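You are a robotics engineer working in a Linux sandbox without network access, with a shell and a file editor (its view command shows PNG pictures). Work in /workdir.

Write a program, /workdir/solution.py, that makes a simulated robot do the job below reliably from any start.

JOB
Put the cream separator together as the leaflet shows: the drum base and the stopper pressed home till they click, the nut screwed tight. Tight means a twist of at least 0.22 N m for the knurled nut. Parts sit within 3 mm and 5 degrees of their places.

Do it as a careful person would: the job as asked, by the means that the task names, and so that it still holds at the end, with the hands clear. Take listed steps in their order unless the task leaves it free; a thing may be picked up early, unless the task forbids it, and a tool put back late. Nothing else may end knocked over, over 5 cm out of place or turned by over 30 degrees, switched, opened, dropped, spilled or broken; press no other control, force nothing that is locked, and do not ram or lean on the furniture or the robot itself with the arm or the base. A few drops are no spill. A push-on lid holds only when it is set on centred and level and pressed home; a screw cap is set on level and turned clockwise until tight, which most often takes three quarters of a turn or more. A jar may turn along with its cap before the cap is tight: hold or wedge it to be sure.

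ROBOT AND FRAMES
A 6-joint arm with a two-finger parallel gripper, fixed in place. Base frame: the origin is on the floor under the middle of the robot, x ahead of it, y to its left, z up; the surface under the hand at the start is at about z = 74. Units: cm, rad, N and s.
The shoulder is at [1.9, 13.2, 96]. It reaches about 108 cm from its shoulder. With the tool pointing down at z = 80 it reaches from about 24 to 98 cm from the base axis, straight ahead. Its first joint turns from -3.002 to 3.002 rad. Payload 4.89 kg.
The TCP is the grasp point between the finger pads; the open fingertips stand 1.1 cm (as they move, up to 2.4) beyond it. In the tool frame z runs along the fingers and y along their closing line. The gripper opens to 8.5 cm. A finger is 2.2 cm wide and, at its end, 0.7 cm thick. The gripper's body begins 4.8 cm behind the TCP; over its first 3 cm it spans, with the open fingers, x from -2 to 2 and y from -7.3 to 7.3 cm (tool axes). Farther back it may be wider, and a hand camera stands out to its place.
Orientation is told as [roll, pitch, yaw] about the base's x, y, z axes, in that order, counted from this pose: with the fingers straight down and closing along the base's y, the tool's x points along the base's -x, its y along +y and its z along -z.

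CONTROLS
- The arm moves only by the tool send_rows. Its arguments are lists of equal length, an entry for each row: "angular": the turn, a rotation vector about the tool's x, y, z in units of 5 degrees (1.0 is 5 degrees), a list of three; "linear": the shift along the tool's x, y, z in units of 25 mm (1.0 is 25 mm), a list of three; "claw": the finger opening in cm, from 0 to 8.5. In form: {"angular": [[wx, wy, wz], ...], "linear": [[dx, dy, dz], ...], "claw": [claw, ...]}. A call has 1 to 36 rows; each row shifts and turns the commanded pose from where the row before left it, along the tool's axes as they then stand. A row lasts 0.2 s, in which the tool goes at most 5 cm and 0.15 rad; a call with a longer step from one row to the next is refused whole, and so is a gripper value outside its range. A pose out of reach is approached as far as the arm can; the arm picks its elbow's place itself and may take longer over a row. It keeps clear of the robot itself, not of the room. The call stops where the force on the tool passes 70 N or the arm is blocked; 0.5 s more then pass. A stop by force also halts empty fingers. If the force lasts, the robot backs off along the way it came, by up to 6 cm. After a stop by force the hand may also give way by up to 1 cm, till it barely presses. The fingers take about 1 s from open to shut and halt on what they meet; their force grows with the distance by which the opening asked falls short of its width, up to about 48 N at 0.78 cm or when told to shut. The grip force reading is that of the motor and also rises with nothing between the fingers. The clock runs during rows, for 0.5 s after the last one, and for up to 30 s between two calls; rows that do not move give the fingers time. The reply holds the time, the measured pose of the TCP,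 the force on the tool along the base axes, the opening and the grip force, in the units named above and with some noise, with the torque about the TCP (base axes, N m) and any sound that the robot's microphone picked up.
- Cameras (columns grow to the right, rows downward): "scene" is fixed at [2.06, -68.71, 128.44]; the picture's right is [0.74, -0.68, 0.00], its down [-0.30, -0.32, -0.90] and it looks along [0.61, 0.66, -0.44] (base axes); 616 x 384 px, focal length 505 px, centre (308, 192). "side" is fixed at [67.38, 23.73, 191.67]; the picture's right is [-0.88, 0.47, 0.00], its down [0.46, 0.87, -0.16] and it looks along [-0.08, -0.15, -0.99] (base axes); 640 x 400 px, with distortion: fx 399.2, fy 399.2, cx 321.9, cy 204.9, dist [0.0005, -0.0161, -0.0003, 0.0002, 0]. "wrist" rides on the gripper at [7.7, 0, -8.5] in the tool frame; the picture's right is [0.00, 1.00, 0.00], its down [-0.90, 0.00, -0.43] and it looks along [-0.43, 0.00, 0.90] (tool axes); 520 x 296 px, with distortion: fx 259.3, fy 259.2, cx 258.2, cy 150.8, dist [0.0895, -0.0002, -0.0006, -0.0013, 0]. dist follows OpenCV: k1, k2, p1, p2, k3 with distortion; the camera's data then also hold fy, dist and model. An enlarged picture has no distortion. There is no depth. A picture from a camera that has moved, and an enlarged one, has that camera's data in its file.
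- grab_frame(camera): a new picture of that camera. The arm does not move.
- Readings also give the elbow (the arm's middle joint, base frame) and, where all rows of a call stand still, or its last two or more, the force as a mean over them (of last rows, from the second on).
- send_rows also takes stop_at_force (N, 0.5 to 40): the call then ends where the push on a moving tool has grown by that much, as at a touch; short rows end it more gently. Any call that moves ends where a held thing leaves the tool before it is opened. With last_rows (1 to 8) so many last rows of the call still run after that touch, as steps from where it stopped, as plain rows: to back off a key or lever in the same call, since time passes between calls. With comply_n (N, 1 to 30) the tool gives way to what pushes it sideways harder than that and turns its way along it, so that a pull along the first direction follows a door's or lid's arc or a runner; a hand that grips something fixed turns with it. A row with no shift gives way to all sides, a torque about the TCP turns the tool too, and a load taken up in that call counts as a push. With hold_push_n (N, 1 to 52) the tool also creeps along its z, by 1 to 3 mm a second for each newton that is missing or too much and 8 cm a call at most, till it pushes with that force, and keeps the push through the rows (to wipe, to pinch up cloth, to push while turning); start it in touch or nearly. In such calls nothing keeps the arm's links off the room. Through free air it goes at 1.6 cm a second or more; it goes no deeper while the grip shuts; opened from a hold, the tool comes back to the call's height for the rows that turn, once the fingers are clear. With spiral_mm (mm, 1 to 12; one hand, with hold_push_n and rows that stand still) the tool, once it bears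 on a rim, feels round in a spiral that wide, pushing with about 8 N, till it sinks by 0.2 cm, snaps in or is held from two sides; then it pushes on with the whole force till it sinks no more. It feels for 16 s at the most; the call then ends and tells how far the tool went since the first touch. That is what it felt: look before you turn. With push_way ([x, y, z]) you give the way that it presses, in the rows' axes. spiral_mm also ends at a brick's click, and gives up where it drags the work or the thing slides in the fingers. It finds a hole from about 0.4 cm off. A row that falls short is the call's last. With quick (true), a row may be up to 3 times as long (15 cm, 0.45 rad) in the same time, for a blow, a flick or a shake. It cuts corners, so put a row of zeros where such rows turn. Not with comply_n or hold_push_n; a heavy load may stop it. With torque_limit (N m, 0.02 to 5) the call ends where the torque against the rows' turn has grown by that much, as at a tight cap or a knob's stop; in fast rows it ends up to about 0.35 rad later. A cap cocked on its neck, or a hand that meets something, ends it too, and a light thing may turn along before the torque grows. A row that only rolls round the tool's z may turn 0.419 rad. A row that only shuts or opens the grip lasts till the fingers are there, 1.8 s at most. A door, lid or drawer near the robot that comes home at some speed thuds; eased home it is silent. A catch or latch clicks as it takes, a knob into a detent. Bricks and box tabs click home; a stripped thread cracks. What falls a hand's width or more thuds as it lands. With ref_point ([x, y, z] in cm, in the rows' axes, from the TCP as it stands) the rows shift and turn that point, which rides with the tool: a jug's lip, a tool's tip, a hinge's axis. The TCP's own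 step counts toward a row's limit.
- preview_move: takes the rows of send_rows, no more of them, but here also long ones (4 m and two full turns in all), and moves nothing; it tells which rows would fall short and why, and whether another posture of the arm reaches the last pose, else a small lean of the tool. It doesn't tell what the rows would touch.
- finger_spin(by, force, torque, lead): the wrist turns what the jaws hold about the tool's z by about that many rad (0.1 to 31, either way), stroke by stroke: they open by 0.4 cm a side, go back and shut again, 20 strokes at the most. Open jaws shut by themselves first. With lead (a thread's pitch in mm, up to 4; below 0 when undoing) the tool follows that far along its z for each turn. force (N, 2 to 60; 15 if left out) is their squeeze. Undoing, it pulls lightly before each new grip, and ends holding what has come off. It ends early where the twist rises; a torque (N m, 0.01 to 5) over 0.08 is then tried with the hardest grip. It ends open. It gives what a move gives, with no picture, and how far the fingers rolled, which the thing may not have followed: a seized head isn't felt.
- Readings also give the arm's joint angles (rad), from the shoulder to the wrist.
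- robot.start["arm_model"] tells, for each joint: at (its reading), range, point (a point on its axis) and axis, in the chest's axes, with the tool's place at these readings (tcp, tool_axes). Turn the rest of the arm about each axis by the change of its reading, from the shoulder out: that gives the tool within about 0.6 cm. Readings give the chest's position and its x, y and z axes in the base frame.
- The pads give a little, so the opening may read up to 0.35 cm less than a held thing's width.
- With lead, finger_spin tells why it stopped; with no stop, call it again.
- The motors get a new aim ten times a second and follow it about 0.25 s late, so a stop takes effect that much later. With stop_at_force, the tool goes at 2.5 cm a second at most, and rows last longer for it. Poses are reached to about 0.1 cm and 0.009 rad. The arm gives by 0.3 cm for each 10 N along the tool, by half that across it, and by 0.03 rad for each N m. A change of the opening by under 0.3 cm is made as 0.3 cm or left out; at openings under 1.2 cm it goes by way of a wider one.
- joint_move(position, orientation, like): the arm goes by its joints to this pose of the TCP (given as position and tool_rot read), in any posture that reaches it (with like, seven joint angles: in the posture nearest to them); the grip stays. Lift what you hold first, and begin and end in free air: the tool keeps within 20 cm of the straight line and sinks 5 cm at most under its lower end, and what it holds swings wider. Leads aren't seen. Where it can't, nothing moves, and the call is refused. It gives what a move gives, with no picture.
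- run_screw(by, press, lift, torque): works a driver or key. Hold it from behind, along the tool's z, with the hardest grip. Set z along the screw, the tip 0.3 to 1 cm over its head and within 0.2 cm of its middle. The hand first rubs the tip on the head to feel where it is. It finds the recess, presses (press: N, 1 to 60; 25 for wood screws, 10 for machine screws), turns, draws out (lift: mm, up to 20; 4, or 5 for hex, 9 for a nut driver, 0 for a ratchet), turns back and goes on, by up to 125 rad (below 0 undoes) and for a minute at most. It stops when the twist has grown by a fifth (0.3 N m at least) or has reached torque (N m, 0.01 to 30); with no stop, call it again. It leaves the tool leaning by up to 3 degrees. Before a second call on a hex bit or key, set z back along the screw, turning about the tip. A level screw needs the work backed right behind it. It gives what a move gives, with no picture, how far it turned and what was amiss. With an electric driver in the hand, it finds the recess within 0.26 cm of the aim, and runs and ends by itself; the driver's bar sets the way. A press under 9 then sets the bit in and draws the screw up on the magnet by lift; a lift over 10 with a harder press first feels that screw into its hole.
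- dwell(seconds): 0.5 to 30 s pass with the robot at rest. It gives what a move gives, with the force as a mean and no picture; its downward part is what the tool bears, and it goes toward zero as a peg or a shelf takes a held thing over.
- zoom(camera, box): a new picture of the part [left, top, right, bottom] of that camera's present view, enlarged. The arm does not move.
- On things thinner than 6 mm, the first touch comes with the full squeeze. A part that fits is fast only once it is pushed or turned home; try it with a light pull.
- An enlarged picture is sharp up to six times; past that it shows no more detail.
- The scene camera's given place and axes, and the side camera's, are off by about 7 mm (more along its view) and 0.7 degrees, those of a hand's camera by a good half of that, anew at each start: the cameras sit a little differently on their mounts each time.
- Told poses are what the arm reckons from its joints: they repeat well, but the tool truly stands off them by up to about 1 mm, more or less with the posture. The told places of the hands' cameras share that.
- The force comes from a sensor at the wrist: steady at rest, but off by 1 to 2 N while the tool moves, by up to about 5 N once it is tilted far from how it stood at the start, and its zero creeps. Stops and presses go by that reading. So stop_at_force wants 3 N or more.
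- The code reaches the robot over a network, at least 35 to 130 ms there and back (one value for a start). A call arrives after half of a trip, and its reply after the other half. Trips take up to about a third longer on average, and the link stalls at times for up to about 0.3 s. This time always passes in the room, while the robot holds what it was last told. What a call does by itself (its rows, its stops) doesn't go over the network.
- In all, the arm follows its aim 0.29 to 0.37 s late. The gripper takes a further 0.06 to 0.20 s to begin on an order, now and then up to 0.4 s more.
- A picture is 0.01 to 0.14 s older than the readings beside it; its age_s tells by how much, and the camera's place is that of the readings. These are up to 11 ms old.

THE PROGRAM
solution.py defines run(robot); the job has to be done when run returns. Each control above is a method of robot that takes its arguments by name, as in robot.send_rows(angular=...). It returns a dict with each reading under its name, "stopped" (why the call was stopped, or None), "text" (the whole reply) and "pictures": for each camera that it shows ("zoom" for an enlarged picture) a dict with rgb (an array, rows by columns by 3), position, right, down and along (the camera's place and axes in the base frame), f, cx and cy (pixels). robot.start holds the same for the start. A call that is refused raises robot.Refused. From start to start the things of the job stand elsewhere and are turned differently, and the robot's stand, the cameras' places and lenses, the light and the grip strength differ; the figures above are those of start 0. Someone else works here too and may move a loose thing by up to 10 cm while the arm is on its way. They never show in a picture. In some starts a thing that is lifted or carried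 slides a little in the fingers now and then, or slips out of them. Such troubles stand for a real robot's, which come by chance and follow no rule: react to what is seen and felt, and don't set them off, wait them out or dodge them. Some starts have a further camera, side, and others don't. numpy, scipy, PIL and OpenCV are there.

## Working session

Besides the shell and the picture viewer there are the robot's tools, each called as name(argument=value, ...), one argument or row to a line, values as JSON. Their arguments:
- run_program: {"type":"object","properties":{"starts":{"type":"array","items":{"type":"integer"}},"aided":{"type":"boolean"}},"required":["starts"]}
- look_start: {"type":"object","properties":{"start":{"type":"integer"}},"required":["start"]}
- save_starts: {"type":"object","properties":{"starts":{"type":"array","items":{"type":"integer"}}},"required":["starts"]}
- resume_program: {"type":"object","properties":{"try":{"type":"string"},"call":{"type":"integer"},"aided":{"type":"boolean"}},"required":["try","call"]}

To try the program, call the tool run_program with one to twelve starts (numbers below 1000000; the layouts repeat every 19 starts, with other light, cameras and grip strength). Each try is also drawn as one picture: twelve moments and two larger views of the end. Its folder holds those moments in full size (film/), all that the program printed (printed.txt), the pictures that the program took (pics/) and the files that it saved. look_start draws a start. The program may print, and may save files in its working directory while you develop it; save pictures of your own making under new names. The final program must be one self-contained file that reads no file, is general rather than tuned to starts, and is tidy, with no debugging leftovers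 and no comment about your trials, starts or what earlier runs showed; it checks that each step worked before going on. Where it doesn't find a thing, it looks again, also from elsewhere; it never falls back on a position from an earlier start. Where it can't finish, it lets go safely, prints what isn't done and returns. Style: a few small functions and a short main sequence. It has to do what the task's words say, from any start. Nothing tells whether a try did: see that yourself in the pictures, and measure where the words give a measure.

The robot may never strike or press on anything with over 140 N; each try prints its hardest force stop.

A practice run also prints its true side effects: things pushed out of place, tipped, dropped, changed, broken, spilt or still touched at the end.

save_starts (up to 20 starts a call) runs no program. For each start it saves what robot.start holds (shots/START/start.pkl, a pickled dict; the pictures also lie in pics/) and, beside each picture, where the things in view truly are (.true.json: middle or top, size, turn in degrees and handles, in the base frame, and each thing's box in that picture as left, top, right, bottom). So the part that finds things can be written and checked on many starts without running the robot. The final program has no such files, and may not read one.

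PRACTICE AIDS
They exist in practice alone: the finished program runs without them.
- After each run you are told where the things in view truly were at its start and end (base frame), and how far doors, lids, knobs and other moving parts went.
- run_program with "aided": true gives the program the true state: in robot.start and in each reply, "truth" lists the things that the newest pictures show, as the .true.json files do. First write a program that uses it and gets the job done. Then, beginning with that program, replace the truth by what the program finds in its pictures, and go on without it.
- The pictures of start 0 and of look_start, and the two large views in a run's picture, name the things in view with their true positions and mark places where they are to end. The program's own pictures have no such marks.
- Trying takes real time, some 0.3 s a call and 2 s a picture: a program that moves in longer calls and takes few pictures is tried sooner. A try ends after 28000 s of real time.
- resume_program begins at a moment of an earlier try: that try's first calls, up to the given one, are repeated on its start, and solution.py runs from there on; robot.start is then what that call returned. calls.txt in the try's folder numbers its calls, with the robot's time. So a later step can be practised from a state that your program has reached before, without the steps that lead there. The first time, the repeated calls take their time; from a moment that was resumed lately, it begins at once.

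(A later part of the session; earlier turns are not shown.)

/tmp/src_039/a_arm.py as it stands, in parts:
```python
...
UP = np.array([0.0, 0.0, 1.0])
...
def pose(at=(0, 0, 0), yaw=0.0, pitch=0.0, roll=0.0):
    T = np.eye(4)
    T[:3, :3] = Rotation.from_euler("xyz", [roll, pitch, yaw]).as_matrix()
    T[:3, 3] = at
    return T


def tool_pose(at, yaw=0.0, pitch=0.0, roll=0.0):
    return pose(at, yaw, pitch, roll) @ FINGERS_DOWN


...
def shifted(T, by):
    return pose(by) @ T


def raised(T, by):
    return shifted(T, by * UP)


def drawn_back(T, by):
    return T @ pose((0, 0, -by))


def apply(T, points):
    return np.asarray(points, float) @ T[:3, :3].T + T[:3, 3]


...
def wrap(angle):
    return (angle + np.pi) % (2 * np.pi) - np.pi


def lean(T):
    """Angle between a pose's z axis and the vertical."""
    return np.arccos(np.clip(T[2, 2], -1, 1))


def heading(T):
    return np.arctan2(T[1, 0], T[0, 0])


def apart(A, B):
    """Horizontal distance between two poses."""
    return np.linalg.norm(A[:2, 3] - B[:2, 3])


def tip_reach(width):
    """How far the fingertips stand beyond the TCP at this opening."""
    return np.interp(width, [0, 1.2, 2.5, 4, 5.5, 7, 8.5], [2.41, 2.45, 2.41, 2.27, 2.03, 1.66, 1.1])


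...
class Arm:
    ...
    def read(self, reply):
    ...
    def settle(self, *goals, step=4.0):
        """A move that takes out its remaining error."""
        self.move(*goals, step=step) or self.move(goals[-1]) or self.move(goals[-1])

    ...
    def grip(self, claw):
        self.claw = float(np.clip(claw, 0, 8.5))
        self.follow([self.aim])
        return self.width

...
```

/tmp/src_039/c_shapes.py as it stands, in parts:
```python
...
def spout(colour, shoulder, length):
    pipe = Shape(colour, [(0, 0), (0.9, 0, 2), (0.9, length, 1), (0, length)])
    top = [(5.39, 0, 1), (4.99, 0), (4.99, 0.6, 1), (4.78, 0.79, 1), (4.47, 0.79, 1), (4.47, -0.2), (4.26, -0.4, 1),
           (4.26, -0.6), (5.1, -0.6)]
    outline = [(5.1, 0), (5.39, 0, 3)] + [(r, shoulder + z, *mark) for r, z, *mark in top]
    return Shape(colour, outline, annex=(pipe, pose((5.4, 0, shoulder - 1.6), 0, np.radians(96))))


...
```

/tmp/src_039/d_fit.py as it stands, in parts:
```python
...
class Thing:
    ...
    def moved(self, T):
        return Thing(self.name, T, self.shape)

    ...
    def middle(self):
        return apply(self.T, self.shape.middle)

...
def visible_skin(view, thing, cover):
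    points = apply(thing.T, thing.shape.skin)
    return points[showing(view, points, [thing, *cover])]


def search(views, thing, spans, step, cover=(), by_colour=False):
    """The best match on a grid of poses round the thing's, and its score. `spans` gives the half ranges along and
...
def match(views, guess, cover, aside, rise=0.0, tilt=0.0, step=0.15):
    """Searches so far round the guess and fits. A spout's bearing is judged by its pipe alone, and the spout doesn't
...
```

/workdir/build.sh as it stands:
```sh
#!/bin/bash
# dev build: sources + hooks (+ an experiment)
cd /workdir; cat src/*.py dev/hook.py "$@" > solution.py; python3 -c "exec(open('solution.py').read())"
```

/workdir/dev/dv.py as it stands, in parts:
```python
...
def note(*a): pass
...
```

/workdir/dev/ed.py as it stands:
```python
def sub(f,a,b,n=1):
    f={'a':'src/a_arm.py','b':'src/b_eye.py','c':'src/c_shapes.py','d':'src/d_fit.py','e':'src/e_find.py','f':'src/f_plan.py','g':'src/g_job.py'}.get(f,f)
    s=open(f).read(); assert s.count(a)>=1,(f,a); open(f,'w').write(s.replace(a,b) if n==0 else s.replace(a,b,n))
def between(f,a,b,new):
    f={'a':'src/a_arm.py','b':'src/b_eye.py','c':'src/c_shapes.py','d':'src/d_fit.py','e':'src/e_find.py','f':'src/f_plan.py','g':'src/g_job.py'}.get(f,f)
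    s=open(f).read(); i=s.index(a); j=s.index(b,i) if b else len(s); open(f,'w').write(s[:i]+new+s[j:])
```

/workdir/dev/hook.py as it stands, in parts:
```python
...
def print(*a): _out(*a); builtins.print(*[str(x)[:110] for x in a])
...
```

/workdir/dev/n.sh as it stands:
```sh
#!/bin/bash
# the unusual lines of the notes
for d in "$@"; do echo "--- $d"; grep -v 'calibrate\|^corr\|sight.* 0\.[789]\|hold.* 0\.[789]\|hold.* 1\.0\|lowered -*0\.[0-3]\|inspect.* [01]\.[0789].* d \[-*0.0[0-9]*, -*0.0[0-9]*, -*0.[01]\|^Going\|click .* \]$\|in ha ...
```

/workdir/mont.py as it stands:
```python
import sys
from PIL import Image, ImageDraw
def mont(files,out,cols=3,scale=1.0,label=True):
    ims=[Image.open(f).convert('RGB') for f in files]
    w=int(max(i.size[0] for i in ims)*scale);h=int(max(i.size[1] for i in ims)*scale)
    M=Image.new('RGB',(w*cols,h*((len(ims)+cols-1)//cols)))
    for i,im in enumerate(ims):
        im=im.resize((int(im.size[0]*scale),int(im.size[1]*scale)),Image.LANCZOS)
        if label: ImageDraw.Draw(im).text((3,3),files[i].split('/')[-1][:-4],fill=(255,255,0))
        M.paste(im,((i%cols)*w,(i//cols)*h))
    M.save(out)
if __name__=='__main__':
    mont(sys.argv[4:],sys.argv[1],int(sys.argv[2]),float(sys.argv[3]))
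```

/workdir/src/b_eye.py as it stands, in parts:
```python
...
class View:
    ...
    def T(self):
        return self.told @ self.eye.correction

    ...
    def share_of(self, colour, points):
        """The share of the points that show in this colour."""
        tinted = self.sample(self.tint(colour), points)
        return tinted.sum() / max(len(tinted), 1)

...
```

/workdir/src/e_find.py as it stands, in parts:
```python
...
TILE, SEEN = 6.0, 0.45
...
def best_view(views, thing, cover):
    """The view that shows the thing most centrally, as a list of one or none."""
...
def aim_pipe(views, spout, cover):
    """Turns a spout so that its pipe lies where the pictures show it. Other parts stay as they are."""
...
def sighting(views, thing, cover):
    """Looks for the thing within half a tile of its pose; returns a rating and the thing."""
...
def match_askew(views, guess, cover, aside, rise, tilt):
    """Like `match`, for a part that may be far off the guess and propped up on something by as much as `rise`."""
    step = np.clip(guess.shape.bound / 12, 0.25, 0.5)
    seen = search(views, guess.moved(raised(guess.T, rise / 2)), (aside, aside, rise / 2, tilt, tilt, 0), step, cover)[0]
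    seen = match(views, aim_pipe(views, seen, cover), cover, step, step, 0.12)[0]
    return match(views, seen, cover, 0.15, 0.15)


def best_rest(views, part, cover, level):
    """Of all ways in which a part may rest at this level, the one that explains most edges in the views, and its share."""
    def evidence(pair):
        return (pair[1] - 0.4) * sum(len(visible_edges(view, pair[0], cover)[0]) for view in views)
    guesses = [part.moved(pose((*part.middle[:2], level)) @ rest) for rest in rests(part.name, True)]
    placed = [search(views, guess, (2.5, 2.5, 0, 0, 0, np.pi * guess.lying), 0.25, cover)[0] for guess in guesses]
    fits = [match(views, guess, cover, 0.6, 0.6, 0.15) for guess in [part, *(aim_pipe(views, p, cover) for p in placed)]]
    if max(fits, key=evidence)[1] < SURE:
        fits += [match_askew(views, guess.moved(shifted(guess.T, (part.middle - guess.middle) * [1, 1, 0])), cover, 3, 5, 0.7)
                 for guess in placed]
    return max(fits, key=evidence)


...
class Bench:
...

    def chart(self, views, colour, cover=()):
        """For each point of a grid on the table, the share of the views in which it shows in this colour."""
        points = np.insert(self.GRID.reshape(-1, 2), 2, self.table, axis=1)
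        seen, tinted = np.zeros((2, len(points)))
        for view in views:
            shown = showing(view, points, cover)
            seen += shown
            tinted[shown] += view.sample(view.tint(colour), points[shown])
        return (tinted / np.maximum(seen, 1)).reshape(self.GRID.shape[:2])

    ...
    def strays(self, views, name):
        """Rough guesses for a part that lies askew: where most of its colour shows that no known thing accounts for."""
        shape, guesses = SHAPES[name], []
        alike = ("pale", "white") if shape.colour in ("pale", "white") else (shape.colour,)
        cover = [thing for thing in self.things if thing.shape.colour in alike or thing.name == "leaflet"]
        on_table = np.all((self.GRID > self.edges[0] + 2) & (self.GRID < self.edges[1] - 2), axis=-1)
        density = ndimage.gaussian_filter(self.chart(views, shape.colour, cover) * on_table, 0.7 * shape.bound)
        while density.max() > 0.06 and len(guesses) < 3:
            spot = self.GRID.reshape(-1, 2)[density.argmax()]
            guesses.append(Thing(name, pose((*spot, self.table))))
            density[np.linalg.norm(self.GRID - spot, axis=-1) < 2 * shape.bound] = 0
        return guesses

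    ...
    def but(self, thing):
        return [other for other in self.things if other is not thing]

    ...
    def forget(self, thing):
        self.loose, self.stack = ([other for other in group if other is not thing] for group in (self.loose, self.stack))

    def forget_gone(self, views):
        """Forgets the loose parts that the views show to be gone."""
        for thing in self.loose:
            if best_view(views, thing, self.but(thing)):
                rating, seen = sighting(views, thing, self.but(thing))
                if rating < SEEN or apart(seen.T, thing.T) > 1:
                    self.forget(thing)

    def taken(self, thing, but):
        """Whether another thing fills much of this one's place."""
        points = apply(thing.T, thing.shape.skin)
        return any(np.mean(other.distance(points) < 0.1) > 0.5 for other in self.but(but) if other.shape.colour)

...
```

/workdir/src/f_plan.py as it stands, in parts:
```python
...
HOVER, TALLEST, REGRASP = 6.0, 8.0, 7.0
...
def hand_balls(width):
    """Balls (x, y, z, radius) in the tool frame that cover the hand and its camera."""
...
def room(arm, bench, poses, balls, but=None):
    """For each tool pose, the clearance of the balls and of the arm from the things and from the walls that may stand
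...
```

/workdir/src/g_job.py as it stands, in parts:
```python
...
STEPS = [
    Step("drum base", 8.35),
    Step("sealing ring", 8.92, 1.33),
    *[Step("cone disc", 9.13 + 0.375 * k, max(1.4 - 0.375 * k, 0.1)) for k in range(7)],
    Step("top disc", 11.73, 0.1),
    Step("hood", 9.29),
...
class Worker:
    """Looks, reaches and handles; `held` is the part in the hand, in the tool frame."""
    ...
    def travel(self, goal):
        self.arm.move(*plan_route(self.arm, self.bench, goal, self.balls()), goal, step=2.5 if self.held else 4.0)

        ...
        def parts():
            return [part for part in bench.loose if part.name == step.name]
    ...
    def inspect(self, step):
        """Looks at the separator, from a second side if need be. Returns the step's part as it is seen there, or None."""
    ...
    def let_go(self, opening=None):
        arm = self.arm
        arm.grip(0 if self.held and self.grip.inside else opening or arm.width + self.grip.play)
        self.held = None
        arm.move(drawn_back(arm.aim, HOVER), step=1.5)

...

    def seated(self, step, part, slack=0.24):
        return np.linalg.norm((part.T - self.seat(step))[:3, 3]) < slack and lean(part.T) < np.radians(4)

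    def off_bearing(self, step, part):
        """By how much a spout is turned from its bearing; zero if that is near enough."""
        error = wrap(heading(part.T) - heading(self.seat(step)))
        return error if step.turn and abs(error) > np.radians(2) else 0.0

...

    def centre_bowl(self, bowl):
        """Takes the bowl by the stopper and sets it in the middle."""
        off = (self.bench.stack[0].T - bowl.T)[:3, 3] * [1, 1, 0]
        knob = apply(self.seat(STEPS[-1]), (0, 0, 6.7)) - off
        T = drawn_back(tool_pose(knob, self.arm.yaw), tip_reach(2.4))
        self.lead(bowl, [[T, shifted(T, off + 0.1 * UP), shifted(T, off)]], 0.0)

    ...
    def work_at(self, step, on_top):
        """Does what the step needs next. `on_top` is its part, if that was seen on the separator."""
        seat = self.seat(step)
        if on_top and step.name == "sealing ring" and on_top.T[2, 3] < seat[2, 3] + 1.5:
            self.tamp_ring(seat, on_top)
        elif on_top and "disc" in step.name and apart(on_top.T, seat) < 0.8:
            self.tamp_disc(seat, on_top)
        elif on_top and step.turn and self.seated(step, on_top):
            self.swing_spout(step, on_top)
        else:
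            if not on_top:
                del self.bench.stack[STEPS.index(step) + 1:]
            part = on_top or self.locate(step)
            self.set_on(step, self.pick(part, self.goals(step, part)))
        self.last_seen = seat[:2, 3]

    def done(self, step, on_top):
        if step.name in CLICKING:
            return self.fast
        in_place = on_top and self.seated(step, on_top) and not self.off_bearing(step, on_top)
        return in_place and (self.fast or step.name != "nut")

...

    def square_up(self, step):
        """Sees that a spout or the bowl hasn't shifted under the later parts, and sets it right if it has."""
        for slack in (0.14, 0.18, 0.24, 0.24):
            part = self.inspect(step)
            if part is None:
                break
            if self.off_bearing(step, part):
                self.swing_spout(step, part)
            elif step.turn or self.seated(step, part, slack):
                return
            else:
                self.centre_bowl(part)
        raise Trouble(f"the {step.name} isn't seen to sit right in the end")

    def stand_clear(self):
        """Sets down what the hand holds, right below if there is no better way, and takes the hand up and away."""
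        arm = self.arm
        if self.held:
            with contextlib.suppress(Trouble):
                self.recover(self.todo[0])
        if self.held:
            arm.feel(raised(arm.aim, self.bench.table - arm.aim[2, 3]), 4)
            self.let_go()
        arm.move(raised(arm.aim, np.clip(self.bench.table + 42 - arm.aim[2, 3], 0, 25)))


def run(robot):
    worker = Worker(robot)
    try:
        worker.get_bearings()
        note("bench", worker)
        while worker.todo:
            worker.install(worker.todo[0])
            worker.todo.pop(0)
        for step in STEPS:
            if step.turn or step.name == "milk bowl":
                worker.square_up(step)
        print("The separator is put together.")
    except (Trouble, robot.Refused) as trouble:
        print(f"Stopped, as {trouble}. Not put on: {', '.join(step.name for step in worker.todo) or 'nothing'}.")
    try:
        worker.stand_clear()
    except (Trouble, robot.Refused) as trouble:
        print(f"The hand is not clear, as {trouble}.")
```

```bash
cd /workdir; for s in 113 116; do echo == $s; grep -v "calibrate\|^Going\|^corr" runs/049_start$s/notes.txt | sed 's/; the commanded pose[^]]*//' | cut -c1-105; done
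```

```text
== 113
#1 sight skim milk spout 0.95 d [0.01, 0.06, 0.08] rot [-0.0, 0.0, 0.1]
#2 hold skim milk spout 0.85 d [-0.08, 0.03, 0.06] rot [-0.1, 0.5, 0.0]
#3 hold skim milk spout 0.83 d [-0.06, 0.05, -0.09] rot [0.1, 0.1, -0.0]
DROP skim milk spout
   trouble [t169 F[0.3, 1.8, 1.9] w0.00  ]
#5 inspect skim milk spout 0.90 d [0.38, 0.32, 0.42] rot [-5.3, 5.6, 2.2]
#6 sight skim milk spout 0.89 d [-0.08, 0.11, -0.0] rot [0.0, 0.0, -0.4]
#7 hold skim milk spout 0.97 d [0.06, -0.09, 0.06] rot [-0.9, -1.4, 0.4]
   trouble [t197 F[0.4, 0.5, -1.2] w1.76  ]
#10 study skim milk spout 0.90 d [-0.06, 0.06, 0.17] rot [-0.2, 0.1, 0.3]
#11 sight skim milk spout 0.85 d [0.03, 0.0, -0.03] rot [0.0, 0.0, -0.1]
#12 hold skim milk spout 0.85 d [-0.15, 0.01, 0.03] rot [0.6, 0.7, -0.0]
#13 hold skim milk spout 0.81 d [-0.0, -0.01, 0.0] rot [0.1, -0.0, 0.0]
   lowered 0.19 [t288 F[-0.5, 1.7, 3.9] w1.15  ]
#15 inspect skim milk spout 0.89 d [0.02, -0.04, 0.1] rot [-0.2, -0.1, 1.1]
#16 sight cream spout 0.91 d [-0.03, 0.07, 0.05] rot [-0.0, 0.0, 0.1]
#17 hold cream spout 0.82 d [-0.17, -0.0, 0.04] rot [-0.5, 0.1, 0.0]
DROP cream spout
   trouble [t327 F[0.8, -0.5, -0.5] w0.00  ]
#20 study cream spout 0.88 d [0.47, -0.98, 2.48] rot [-8.4, -25.0, 6.6]
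#21 sight cream spout 0.91 d [0.03, -0.02, -0.06] rot [-0.0, -0.0, 0.0]
#22 hold cream spout 0.86 d [0.1, 0.02, 0.06] rot [0.7, -0.3, 0.0]
#23 hold cream spout 0.91 d [-0.03, 0.0, 0.02] rot [-0.2, -0.0, 0.0]
   lowered 0.21 [t407 F[-0.4, 0.6, 3.3] w1.15  ]
#25 inspect cream spout 0.86 d [-0.1, -0.1, 0.05] rot [-0.2, 0.1, -0.5]
#26 sight float chamber 0.93 d [0.0, -0.02, 0.06] rot [0.0, 0.0, -0.0]
#27 hold float chamber 0.92 d [-0.04, -0.07, -0.02] rot [0.0, -0.2, 0.0]
DROP float chamber
   trouble [t446 F[0.2, 0.2, -0.2] w0.00  ]
#30 study float chamber 0.93 d [0.54, -0.77, 0.68] rot [1.9, 127.5, -34.5]
#31 sight float chamber 0.96 d [0.03, -0.01, -0.02] rot [-0.0, -0.0, 0.0]
#32 hold float chamber 0.97 d [-0.02, -0.03, -0.03] rot [0.6, -0.2, -0.2]
#33 hold float chamber 0.96 d [-0.03, -0.0, -0.03] rot [-0.2, 0.1, 0.0]
   lowered 0.19 [t504 F[0.5, 0.1, 0.6] w0.24 8: touch]
#35 inspect float chamber 0.92 d [0.05, -0.02, 0.01] rot [-0.2, -0.1, 0.0]
#36 sight float 0.97 d [-0.04, 0.04, 0.03] rot [-0.0, -0.0, 0.0]
#37 hold float 0.91 d [-0.03, -0.01, 0.04] rot [-0.4, -0.2, 0.0]
DROP float
   trouble [t539 F[0.4, 0.1, -0.6] w0.00  ]
#40 study float 0.91 d [-0.76, -0.04, 1.74] rot [3.1, -3.7, 0.1]
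#41 sight float 0.91 d [-0.0, -0.01, -0.01] rot [0.0, -0.0, -0.0]
#42 hold float 0.93 d [0.05, 0.05, -0.07] rot [0.5, -1.0, 0.0]
#43 hold float 0.92 d [-0.02, -0.04, 0.03] rot [-0.3, 0.2, 0.0]
   lowered 0.17 [t596 F[1.2, -0.3, 1.4] w4.80 11: touch]
#45 inspect float 0.95 d [0.0, 0.01, 0.05] rot [-0.4, 0.0, 0.0]
#46 sight milk bowl 0.93 d [0.14, -0.01, 0.05] rot [0.0, 0.0, 0.0]
#47 hold milk bowl 1.00 d [-0.1, -0.02, -0.02] rot [0.0, 0.4, 0.0]
#48 hold milk bowl 0.99 d [0.03, 0.03, -0.03] rot [0.2, 0.0, -0.0]
   lowered 0.19 [t633 F[0.5, 0.2, 2.7] w0.48  ]
#50 inspect milk bowl 0.96 d [-0.06, -0.09, -0.0] rot [-0.1, 0.1, -0.0]
#51 sight stopper 0.76 d [-0.18, -0.12, -0.01] rot [-0.0, 0.0, 0.1]
#52 hold stopper 0.89 d [-0.03, -0.02, -0.06] rot [0.1, -0.1, -0.3]
DROP stopper
   trouble [t679 F[0.1, 1.3, 0.5] w0.00  ]
#55 study stopper 0.65 d [-0.43, 0.32, 0.88] rot [1.0, 10.6, -1.3]
#56 sight stopper 0.78 d [-0.1, 0.06, 0.01] rot [-0.0, 0.0, -0.6]
#57 hold stopper 0.88 d [-0.03, -0.06, -0.02] rot [-0.4, 0.5, 0.5]
   trouble [t726 F[0.0, -0.2, 0.6] w1.12  ]
#60 study stopper 0.62 d [0.03, 0.01, -0.1] rot [-3.0, 4.1, 0.2]
#61 sight stopper 0.85 d [0.02, -0.09, -0.02] rot [-0.0, -0.0, -0.3]
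#62 hold stopper 0.90 d [0.07, 0.03, 0.12] rot [-0.8, -0.7, 0.5]
#63 hold stopper 0.95 d [-0.07, 0.07, -0.02] rot [0.1, 0.2, -0.0]
   lowered 0.29 [t801 F[-1.4, 0.3, 1.8] w2.37 19: touch]
   in hand -0.04 [t803 F[-1.7, 1.5, 21.3] w2.37  ['heard: snap']]
#65 inspect stopper 0.86 d [-0.0, -0.26, -0.05] rot [-0.2, -0.2, 0.0]
#67 inspect skim milk spout 0.87 d [0.1, -0.14, -0.11] rot [1.1, -0.0, 1.8]
#69 inspect cream spout 0.85 d [-0.07, -0.14, -0.08] rot [-0.5, 0.1, -11.0]
   led [t844 F[-1.2, 0.0, 1.3] w2.00  ]
#71 inspect cream spout 0.91 d [0.18, -0.2, 0.03] rot [0.3, -0.2, -2.3]
   led [t863 F[-1.0, 0.5, 0.9] w2.00  ]
#73 inspect cream spout 0.91 d [0.14, -0.23, 0.13] rot [0.5, -0.2, -2.5]
   led [t883 F[-0.7, -0.1, 1.1] w2.00  ]
#75 inspect cream spout 0.94 d [0.11, -0.21, 0.12] rot [0.6, -0.1, -2.6]
   led [t902 F[-0.8, 0.5, 1.3] w2.00  ]
Stopped, as the cream spout isn't seen to sit right in the end. Not put on: nothing.
== 116
#1 sight skim milk spout 0.88 d [-0.04, -0.0, 0.08] rot [-0.0, -0.0, 0.2]
#2 hold skim milk spout 0.86 d [0.06, -0.05, 0.06] rot [0.2, -1.0, 0.0]
#3 hold skim milk spout 0.84 d [0.03, -0.0, -0.03] rot [0.0, -0.1, 0.0]
DROP skim milk spout
   trouble [t168 F[-1.9, 1.3, -0.8] w0.00  ]
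#5 inspect skim milk spout 0.28 d [0.68, 0.76, -0.49] rot [-11.4, -19.2, -40.8]
#7 inspect skim milk spout 0.44 d [-0.74, 1.57, -0.89] rot [15.4, 5.5, -74.2]
#10 study skim milk spout 0.93 d [0.18, -0.51, 6.61] rot [-122.0, 122.7, 13.4]
#11 sight skim milk spout 0.94 d [-0.04, -0.03, 0.04] rot [-0.0, 0.0, 0.1]
#12 hold skim milk spout 0.95 d [0.04, 0.01, -0.03] rot [-0.0, 0.2, -0.1]
   trouble [t267 F[-3.9, 2.3, 0.2] w1.79  ]
#15 study skim milk spout 0.92 d [0.01, -0.02, 0.08] rot [-0.1, -0.2, 0.1]
#16 sight skim milk spout 0.90 d [-0.03, 0.02, 0.01] rot [0.0, 0.0, 0.0]
#17 hold skim milk spout 0.78 d [-0.18, 0.05, -0.04] rot [0.9, 0.8, 0.0]
#18 hold skim milk spout 0.81 d [-0.01, -0.04, 0.01] rot [-0.0, -0.0, -0.0]
   lowered 0.15 [t368 F[0.6, 0.4, 0.9] w1.17  ]
#20 inspect skim milk spout 0.92 d [-0.02, -0.03, 0.03] rot [-0.1, 0.0, 0.9]
#21 sight cream spout 0.12 d [0.92, -1.25, -0.0] rot [0.0, -0.0, 2.3]
#24 study cream spout 0.30 d [1.63, -3.05, 4.84] rot [166.0, -23.2, 16.6]
   trouble [t400 F[-0.2, 0.3, 1.5] w2.50  ]
#27 study cream spout 0.88 d [-0.0, -0.04, 0.07] rot [-0.1, 0.2, 0.1]
#28 sight cream spout 0.88 d [-0.01, -0.01, 0.01] rot [0.0, -0.0, -0.2]
#29 hold cream spout 0.87 d [-0.07, 0.05, 0.09] rot [0.8, 0.4, 0.0]
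DROP cream spout
   trouble [t509 F[-0.6, 0.4, 0.0] w0.00  ]
#32 study cream spout 0.47 d [1.06, -0.04, 0.43] rot [0.3, 0.7, 135.8]
#35 study cream spout 0.27 d [1.71, 1.14, 7.44] rot [-130.9, 40.8, -43.3]
#38 study cream spout 0.24 d [-4.1, 1.63, 7.99] rot [-70.2, -91.3, -114.8]
#41 study cream spout 0.58 d [-2.09, -0.33, 2.6] rot [0.3, -28.4, 4.6]
#42 sight cream spout 0.89 d [0.01, 0.03, 0.01] rot [0.0, 0.0, 0.0]
#43 hold cream spout 0.90 d [-0.12, -0.03, 0.06] rot [-1.0, -0.1, 0.0]
#44 hold cream spout 0.86 d [-0.02, 0.01, 0.04] rot [-0.2, 0.2, -0.0]
   lowered 0.19 [t782 F[-0.5, 0.4, 5.3] w1.21  ]
#46 inspect cream spout 0.86 d [-0.06, 0.07, -0.0] rot [0.1, -0.0, 4.1]
   led [t811 F[0.2, 0.6, 0.4] w1.95  ]
#48 inspect cream spout 0.85 d [-0.1, 0.07, -0.03] rot [0.1, -0.0, 1.4]
#49 sight float chamber 0.97 d [0.03, -0.05, 0.09] rot [0.0, 0.0, 0.0]
#50 hold float chamber 0.95 d [0.04, -0.05, 0.0] rot [-0.0, -0.1, 0.0]
DROP float chamber
   trouble [t849 F[-1.0, 0.0, 0.4] w0.00  ]
#53 study float chamber 0.88 d [-1.79, 0.01, 4.53] rot [-30.3, -48.6, -2.5]
#54 sight float chamber 0.96 d [-0.01, 0.04, -0.01] rot [-0.0, -0.0, -0.0]
#55 hold float chamber 0.97 d [0.05, 0.01, -0.01] rot [-0.1, -0.2, 0.1]
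#56 hold float chamber 0.94 d [-0.07, 0.03, -0.38] rot [-0.2, 0.4, 0.0]
   lowered 0.18 [t911 F[-0.3, 0.5, 1.8] w0.23 7: touch]
#58 inspect float chamber 0.95 d [-0.1, -0.09, 0.01] rot [-0.1, -0.0, 0.0]
#59 sight float 0.93 d [0.01, -0.01, 0.03] rot [-0.0, -0.0, 0.0]
#60 hold float 0.91 d [0.02, 0.02, 0.03] rot [-0.3, 0.0, -0.0]
DROP float
   trouble [t948 F[-0.5, 0.6, 1.0] w0.00  ]
#63 study float 0.93 d [-1.3, 0.65, 2.21] rot [-8.9, 23.1, -0.6]
#64 sight float 0.92 d [0.01, -0.0, -0.01] rot [-0.0, 0.0, 0.0]
#65 hold float 0.94 d [-0.02, 0.06, -0.02] rot [-0.1, 0.1, -0.0]
#66 hold float 0.94 d [-0.01, 0.01, 0.01] rot [-0.1, -0.0, -0.0]
   lowered 0.18 [t1001 F[-0.4, 1.4, 8.4] w4.80  ]
#68 inspect float 0.79 d [-0.01, -0.04, -0.02] rot [0.3, -0.3, 0.0]
#69 sight milk bowl 0.98 d [0.03, 0.03, 0.03] rot [-0.0, 0.0, -0.0]
#70 hold milk bowl 1.00 d [-0.05, 0.0, -0.01] rot [0.0, 0.2, 0.0]
#71 hold milk bowl 1.00 d [-0.01, 0.03, -0.09] rot [0.2, -0.0, 0.0]
   lowered 0.18 [t1035 F[-1.1, 1.3, 3.9] w0.43  ]
#73 inspect milk bowl 0.98 d [-0.08, 0.08, 0.0] rot [-0.1, 0.2, 0.0]
#74 sight stopper 0.80 d [0.16, -0.06, -0.03] rot [-0.0, -0.0, 0.0]
#75 hold stopper 0.91 d [0.01, -0.05, -0.05] rot [0.3, 0.4, -0.4]
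DROP stopper
   trouble [t1069 F[-2.8, 0.7, 1.2] w0.00  ]
#78 study stopper 0.70 d [-4.33, -2.29, 1.34] rot [-43.6, 72.2, -1.6]
   trouble [t1095 F[-1.3, 0.5, 1.2] w1.48  ]
   trouble [t1110 F[0.2, 0.9, 0.8] w1.48  ]
   trouble [t1123 F[-0.6, 0.2, 0.6] w1.48  ]
   trouble [t1136 F[-0.6, 0.7, 1.0] w1.48  ]
Stopped, as there is no room to take the stopper. Not put on: stopper.
```

```bash
cd /workdir && d=runs/049_start116; python3 mont.py pics/a.png 3 0.9 $(for n in 030 031 032 039 040 041; do echo $d/d$n.jpg; done)
```

```text
(no output)
```

View /workdir/pics/a.png

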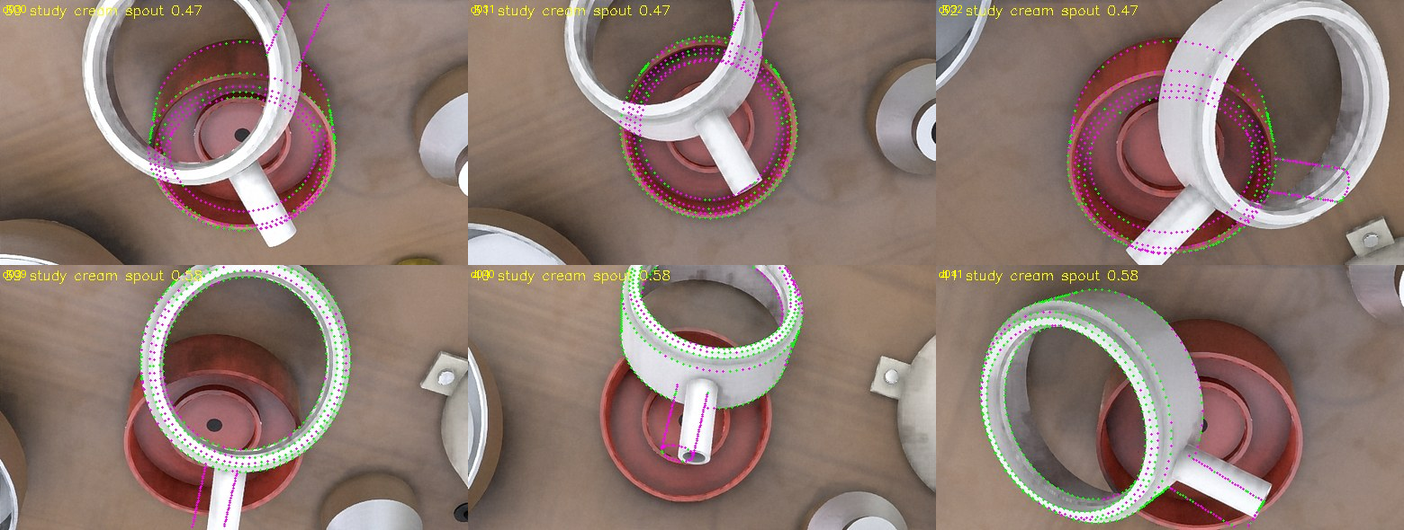

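```bash
cd /workdir && cat > /tmp/e.py <<'EOF'
exec(open('dev/ed.py').read())
between('e','    step = np.clip(guess.shape.bound / 12','def best_rest','''    step, halfway = np.clip(guess.shape.bound / 12, 0.25, 0.5), guess.moved(raised(guess.T, rise / 2))
    seen = search(views, halfway, (aside, aside, rise / 2, tilt, tilt, 0), step, cover, by_colour=True)[0]
    seen = match(views, seen, cover, step, step, 0.12)[0]
    return match(views, aim_pipe(views, seen, cover), cover, 0.15, 0.15)


''')
between('e','''        fits += [match_askew(views, guess.moved(shifted''','    return max(fits, key=evidence)','''        centred = (guess.moved(shifted(guess.T, (part.middle - guess.middle) * [1, 1, 0])) for guess in placed)
        fits += [match_askew(views, guess, cover, 2 + 0.4 * part.shape.bound, 5, 0.7) for guess in centred]
''')
sub('e','''    def chart(self, views, colour, cover=()):
        """For each point of a grid on the table, the share of the views in which it shows in this colour."""
        points = np.insert(self.GRID.reshape(-1, 2), 2, self.table, axis=1)''','''    def chart(self, views, colour, cover=(), height=0):
        """For each point of a grid over the table, the share of the views in which it shows in this colour."""
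        points = np.insert(self.GRID.reshape(-1, 2), 2, self.table + height, axis=1)''')
sub('e','self.chart(views, shape.colour, cover) * on_table','self.chart(views, shape.colour, cover, 3) * on_table')
between('e','''            if best_view(views, thing, self.but(thing)):''','    def taken','''            cover = self.but(thing)
            for view in best_view(views, thing, cover):
                rating, seen = sighting(views, thing, cover)
                bare = view.share_of("wood", visible_skin(view, thing, cover)) > 0.3
                if apart(seen.T, thing.T) > 1 if rating > SEEN else bare:
                    self.forget(thing)

''')
between('g','    def seated(','    def centre_bowl','''    def seated(self, step, part, slack=0.2):
        seat = self.seat(step)
        return apart(part.T, seat) < slack and abs(part.T[2, 3] - seat[2, 3]) < 0.22 and lean(part.T) < np.radians(4)

    def in_place(self, step, part, slack=0.2):
        turned = step.turn and abs(wrap(heading(part.T) - heading(self.seat(step)))) > np.radians(2)
        return self.seated(step, part, slack) and not turned

    def lead(self, part, ways):
        """Takes hold of a part on the separator and leads it along that way of the tool which has most room."""
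        def ease(way):
            poses = [drawn_back(way[0], HOVER), *way, drawn_back(way[-1], HOVER)]
            return min(room(arm, self.bench, poses, hand_balls(arm.claw), part)[0].min(), 1.5) + way[0][2, 2] ** 2
        arm = self.arm
        arm.claw = 4.0
        way = max(ways, key=ease)
        self.travel(drawn_back(way[0], HOVER))
        arm.settle(way[0], step=1)
        arm.grip(0)
        arm.settle(*way[1:], step=0.5)
        note("led", arm)
        self.let_go(4.0)

    def swing_spout(self, step, spout):
        """Takes a spout by its pipe and leads it round to its bearing and into the middle."""
        seat, pipe = self.seat(step), spout.moved(np.eye(4)).pipe
        end = apply(pipe.T, (0, 0, pipe.shape.height - 1.3))
        holds = [drawn_back(tool_pose(end, yaw, np.cos(yaw) * tilt), tip_reach(2) - 1)
                 for yaw in (0, np.pi) for tilt in np.radians(range(0, 76, 15))]
        off, turn = (spout.T - seat)[:3, 3] * [1, 1, 0], wrap(heading(spout.T) - heading(seat))
        stages = [shifted(seat @ pose(yaw=left * turn), left * off) for left in np.linspace(1, 0, int(abs(turn) / 0.15) + 2)]
        self.lead(spout, [[stage @ hold for stage in stages] for hold in holds])

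''')
sub('g','shifted(T, off + 0.1 * UP), shifted(T, off)]], 0.0)','shifted(T, off + 0.1 * UP), shifted(T, off)]])')
sub('g','elif on_top and step.turn and self.seated(step, on_top):','elif on_top and step.turn and self.seated(step, on_top, 0.35):')
sub('g','''        in_place = on_top and self.seated(step, on_top) and not self.off_bearing(step, on_top)
        return in_place and (self.fast or step.name != "nut")''','''        return on_top and self.in_place(step, on_top) and (self.fast or step.name != "nut")''')
between('g','    def square_up(','    def stand_clear','''    def square_up(self, step):
        """Sets a spout or the bowl right if it has shifted under the later parts. Tells whether it is seen to sit right."""
        for slack in (0.15, 0.18, 0.22, 0.25):
            part = self.inspect(step)
            if part is None or self.in_place(step, part, slack):
                return part is not None
            if step.turn:
                self.swing_spout(step, part)
            else:
                self.centre_bowl(part)
        return False

''')
sub('g','''        for step in STEPS:
            if step.turn or step.name == "milk bowl":
                worker.square_up(step)
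        print("The separator is put together.")''','''        amiss = [step.name for step in STEPS if (step.turn or step.name == "milk bowl") and not worker.square_up(step)]
        print(f"Not seen to sit right in the end: {', '.join(amiss)}." if amiss else "The separator is put together.")''')
EOF
python3 /tmp/e.py; cat > dev/e16.py <<'EOF'

# disturbs the finished stack before the last check
_square = Worker.square_up
_DONE = []
def _disturbed(self, step):
    if not _DONE:
        _DONE.append(1)
        for st, turn in ((STEPS[12], 0.16), (STEPS[13], -0.2)):
            seat = self.seat(st); real = Worker.seat
            part = self.inspect(st)
            Worker.seat = lambda self, s: shifted(seat @ pose(yaw=turn), (0.1, 0.1, 0)) if s is st else real(self, s)
            self.swing_spout(st, part); Worker.seat = real
        print("DISTURBED")
    return _square(self, step)
Worker.square_up = _disturbed
EOF
./build.sh dev/e16.py
```

```text
(no output)
```

run_program(
  starts=[112,113],
)

```text
start 112: the program ran to its end; ended at 1119 s after 468 calls; force stops 0; side effects: none; picture: runs/050_start112/film.png
truly, at the start (base frame, cm): sealing ring middle [82.0, 26.6, 75.9], turned -82.0 degrees; cone disc middle [58.7, 32.0, 77.1], turned -84.0 degrees; cone disc middle [59.6, 23.5, 77.1], turned -84.0 degrees; cone disc middle [60.5, 15.1, 77.1], turned -84.0 degrees; cone disc middle [61.5, 6.7, 77.1], turned -84.0 degrees; cone disc middle [67.1, 32.9, 77.1], turned -84.0 degrees; cone disc middle [68.0, 24.5, 77.1], turned -84.0 degrees; cone disc middle [69.0, 16.0, 77.1], turned -84.0 degrees; top disc middle [69.9, 7.6, 77.5], turned -84.0 degrees; drum hood middle [82.1, 14.1, 77.0], turned -67.0 degrees; skim milk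 spout middle [65.8, -29.5, 76.9], turned -42.0 degrees; cream spout middle [69.6, -49.7, 76.1], turned -54.0 degrees; float chamber middle [90.6, -23.9, 75.9], turned 15.0 degrees; yellow float middle [93.2, -7.3, 74.8], turned 154.0 degrees; milk bowl middle [97.8, -48.6, 77.5], turned -65.0 degrees; drum base middle [59.6, -12.8, 77.9], turned 45.0 degrees
truly, at the end (base frame, cm): sealing ring middle [74.1, -10.1, 83.1], turned -145.0 degrees; cone disc middle [74.0, -10.0, 86.3], turned -81.0 degrees; cone disc middle [74.0, -10.0, 85.6], turned -81.0 degrees; cone disc middle [74.0, -10.1, 84.8], turned -83.0 degrees; cone disc middle [74.0, -10.1, 84.1], turned -85.0 degrees; cone disc middle [74.0, -10.0, 85.9], turned -81.0 degrees; cone disc middle [74.0, -10.0, 85.2], turned -82.0 degrees; cone disc middle [74.0, -10.1, 84.5], turned -84.0 degrees; top disc middle [74.0, -10.0, 87.1], turned -81.0 degrees; drum hood middle [74.0, -10.1, 86.3], turned -67.0 degrees; skim milk spout middle [73.0, -7.2, 84.7], turned 111.0 degrees; cream spout middle [73.3, -12.1, 88.9], turned -110.0 degrees; float chamber middle [74.0, -9.9, 92.1], turned 16.0 degrees; yellow float middle [74.1, -10.0, 92.3], turned 154.0 degrees; milk bowl middle [74.0, -9.9, 96.7], turned -64.0 degrees; drum base middle [74.0, -10.0, 86.3], turned 45.0 degrees
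Going over it again, as the arm was stopped on its way: stopped in row 5: the held thing left the tool; the co
Going over it again, as the arm was stopped on its way: stopped in row 6: the held thing left the tool; the co
DISTURBED
The separator is put together.

start 113: the program ran to its end; ended at 1068 s after 440 calls; force stops 0; side effects: none; picture: runs/050_start113/film.png
truly, at the start (base frame, cm): sealing ring middle [73.5, 34.4, 75.9], turned -103.0 degrees; cone disc middle [53.6, 43.5, 77.1], turned -92.0 degrees; cone disc middle [53.3, 35.0, 77.1], turned -92.0 degrees; cone disc middle [53.0, 26.5, 77.1], turned -92.0 degrees; cone disc middle [52.7, 18.0, 77.1], turned -92.0 degrees; cone disc middle [62.1, 43.2, 77.1], turned -92.0 degrees; cone disc middle [61.8, 34.7, 77.1], turned -92.0 degrees; cone disc middle [61.5, 26.2, 77.1], turned -92.0 degrees; top disc middle [61.2, 17.7, 77.5], turned -92.0 degrees; drum hood middle [57.8, 6.8, 77.0], turned -98.0 degrees; skim milk spout middle [59.8, -15.1, 76.9], turned -81.0 degrees; cream spout middle [56.7, -34.4, 76.1], turned 14.0 degrees; float chamber middle [74.4, -15.6, 75.9], turned -80.0 degrees; yellow float middle [91.8, -13.6, 74.8], turned -41.0 degrees; milk bowl middle [78.6, -36.5, 77.5], turned -115.0 degrees; drum base middle [81.2, 8.8, 77.9], turned -39.0 degrees
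truly, at the end (base frame, cm): sealing ring middle [68.9, 0.0, 83.1], turned -99.0 degrees; cone disc middle [68.9, -0.1, 86.3], turned -87.0 degrees; cone disc middle [68.9, -0.1, 85.6], turned -87.0 degrees; cone disc middle [68.9, 0.0, 84.8], turned -87.0 degrees; cone disc middle [68.9, 0.0, 84.1], turned -86.0 degrees; cone disc middle [68.9, -0.1, 85.9], turned -87.0 degrees; cone disc middle [68.9, -0.1, 85.2], turned -87.0 degrees; cone disc middle [68.9, 0.0, 84.5], turned -88.0 degrees; top disc middle [69.0, -0.1, 87.1], turned -87.0 degrees; drum hood middle [69.0, 0.0, 86.3], turned -98.0 degrees; skim milk spout middle [67.9, 2.9, 84.7], turned 110.0 degrees; cream spout middle [68.2, -2.0, 88.9], turned -111.0 degrees; float chamber middle [69.0, 0.0, 92.1], turned -75.0 degrees; yellow float middle [68.9, 0.1, 92.3], turned -34.0 degrees; milk bowl middle [69.0, 0.0, 96.7], turned -112.0 degrees; drum base middle [69.0, 0.0, 86.3], turned -39.0 degrees
DISTURBED
The separator is put together.
```

```bash
cd /workdir && ls && wc -l src/*.py && cat final.sh && dev/n.sh runs/050_start112 | tail -80
```

```text
build.sh
dev
final.sh
mont.py
pics
runs
shots
solution.py
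src
start0
  194 src/a_arm.py
  177 src/b_eye.py
  149 src/c_shapes.py
  143 src/d_fit.py
  221 src/e_find.py
  201 src/f_plan.py
  531 src/g_job.py
 1616 total
#!/bin/bash
# the clean build: the sources without their note(...) lines
cd /workdir; cat src/*.py | grep -v '^ *note(' > solution.py; python3 -c "exec(open('solution.py').read())"
--- runs/050_start112
   lowered 0.46 [t141 F[0.0, -0.7, 0.1] w1.80 9: touch; the commanded pose now lies on the row's ]
   click 35 -0.04 [t159 F[-8.3, 2.7, 36.7] w0.00  ['heard: snap']]
   trouble [t181 F[0.4, -0.6, -1.0] w0.00 5: the held thing left the tool; the commanded pos ]
#9 study sealing ring 0.79 d [-0.02, -0.04, 0.06] rot [-0.1, -0.7, -0.0]
   spun 0.61 [t622 F[-0.9, 0.0, -0.7] w4.87  ['fingers rolled: 16.581', 'strokes: 6']]
   spun 0.25 [t688 F[-0.1, 0.1, -0.4] w4.87  ['fingers rolled: 15.708', 'strokes: 6']]
   spun 0.21 [t724 F[0.1, -0.1, -0.1] w4.93 the twist at the wrist rose to the torque asked fo ['fingers rolled: 3.508', 'strokes: 4']]
   trouble [t831 F[0.2, -0.2, -0.4] w0.00 6: the held thing left the tool; the commanded pos ]
#78 study float chamber 0.86 d [-0.05, -0.0, 0.1] rot [-0.1, -0.3, 0.0]
#88 inspect float 0.70 d [0.12, 0.04, 0.05] rot [0.6, -0.6, -0.0]
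#98 inspect stopper 0.85 d [-0.04, 0.14, -0.02] rot [0.5, -0.3, -0.0]
   led [t1020 F[0.5, -1.4, -0.4] w1.80  ]
#102 inspect cream spout 0.84 d [-0.0, 0.13, -0.09] rot [-0.7, 0.6, 7.1]
   led [t1045 F[-3.2, 1.7, -0.4] w1.80  ]
DISTURBED
   led [t1068 F[0.1, 0.0, -0.8] w1.80  ]
#108 inspect cream spout 0.82 d [0.16, -0.05, -0.04] rot [-0.9, -0.2, -19.4]
   led [t1101 F[-1.8, 1.4, 0.3] w1.80  ]
The separator is put together.
```

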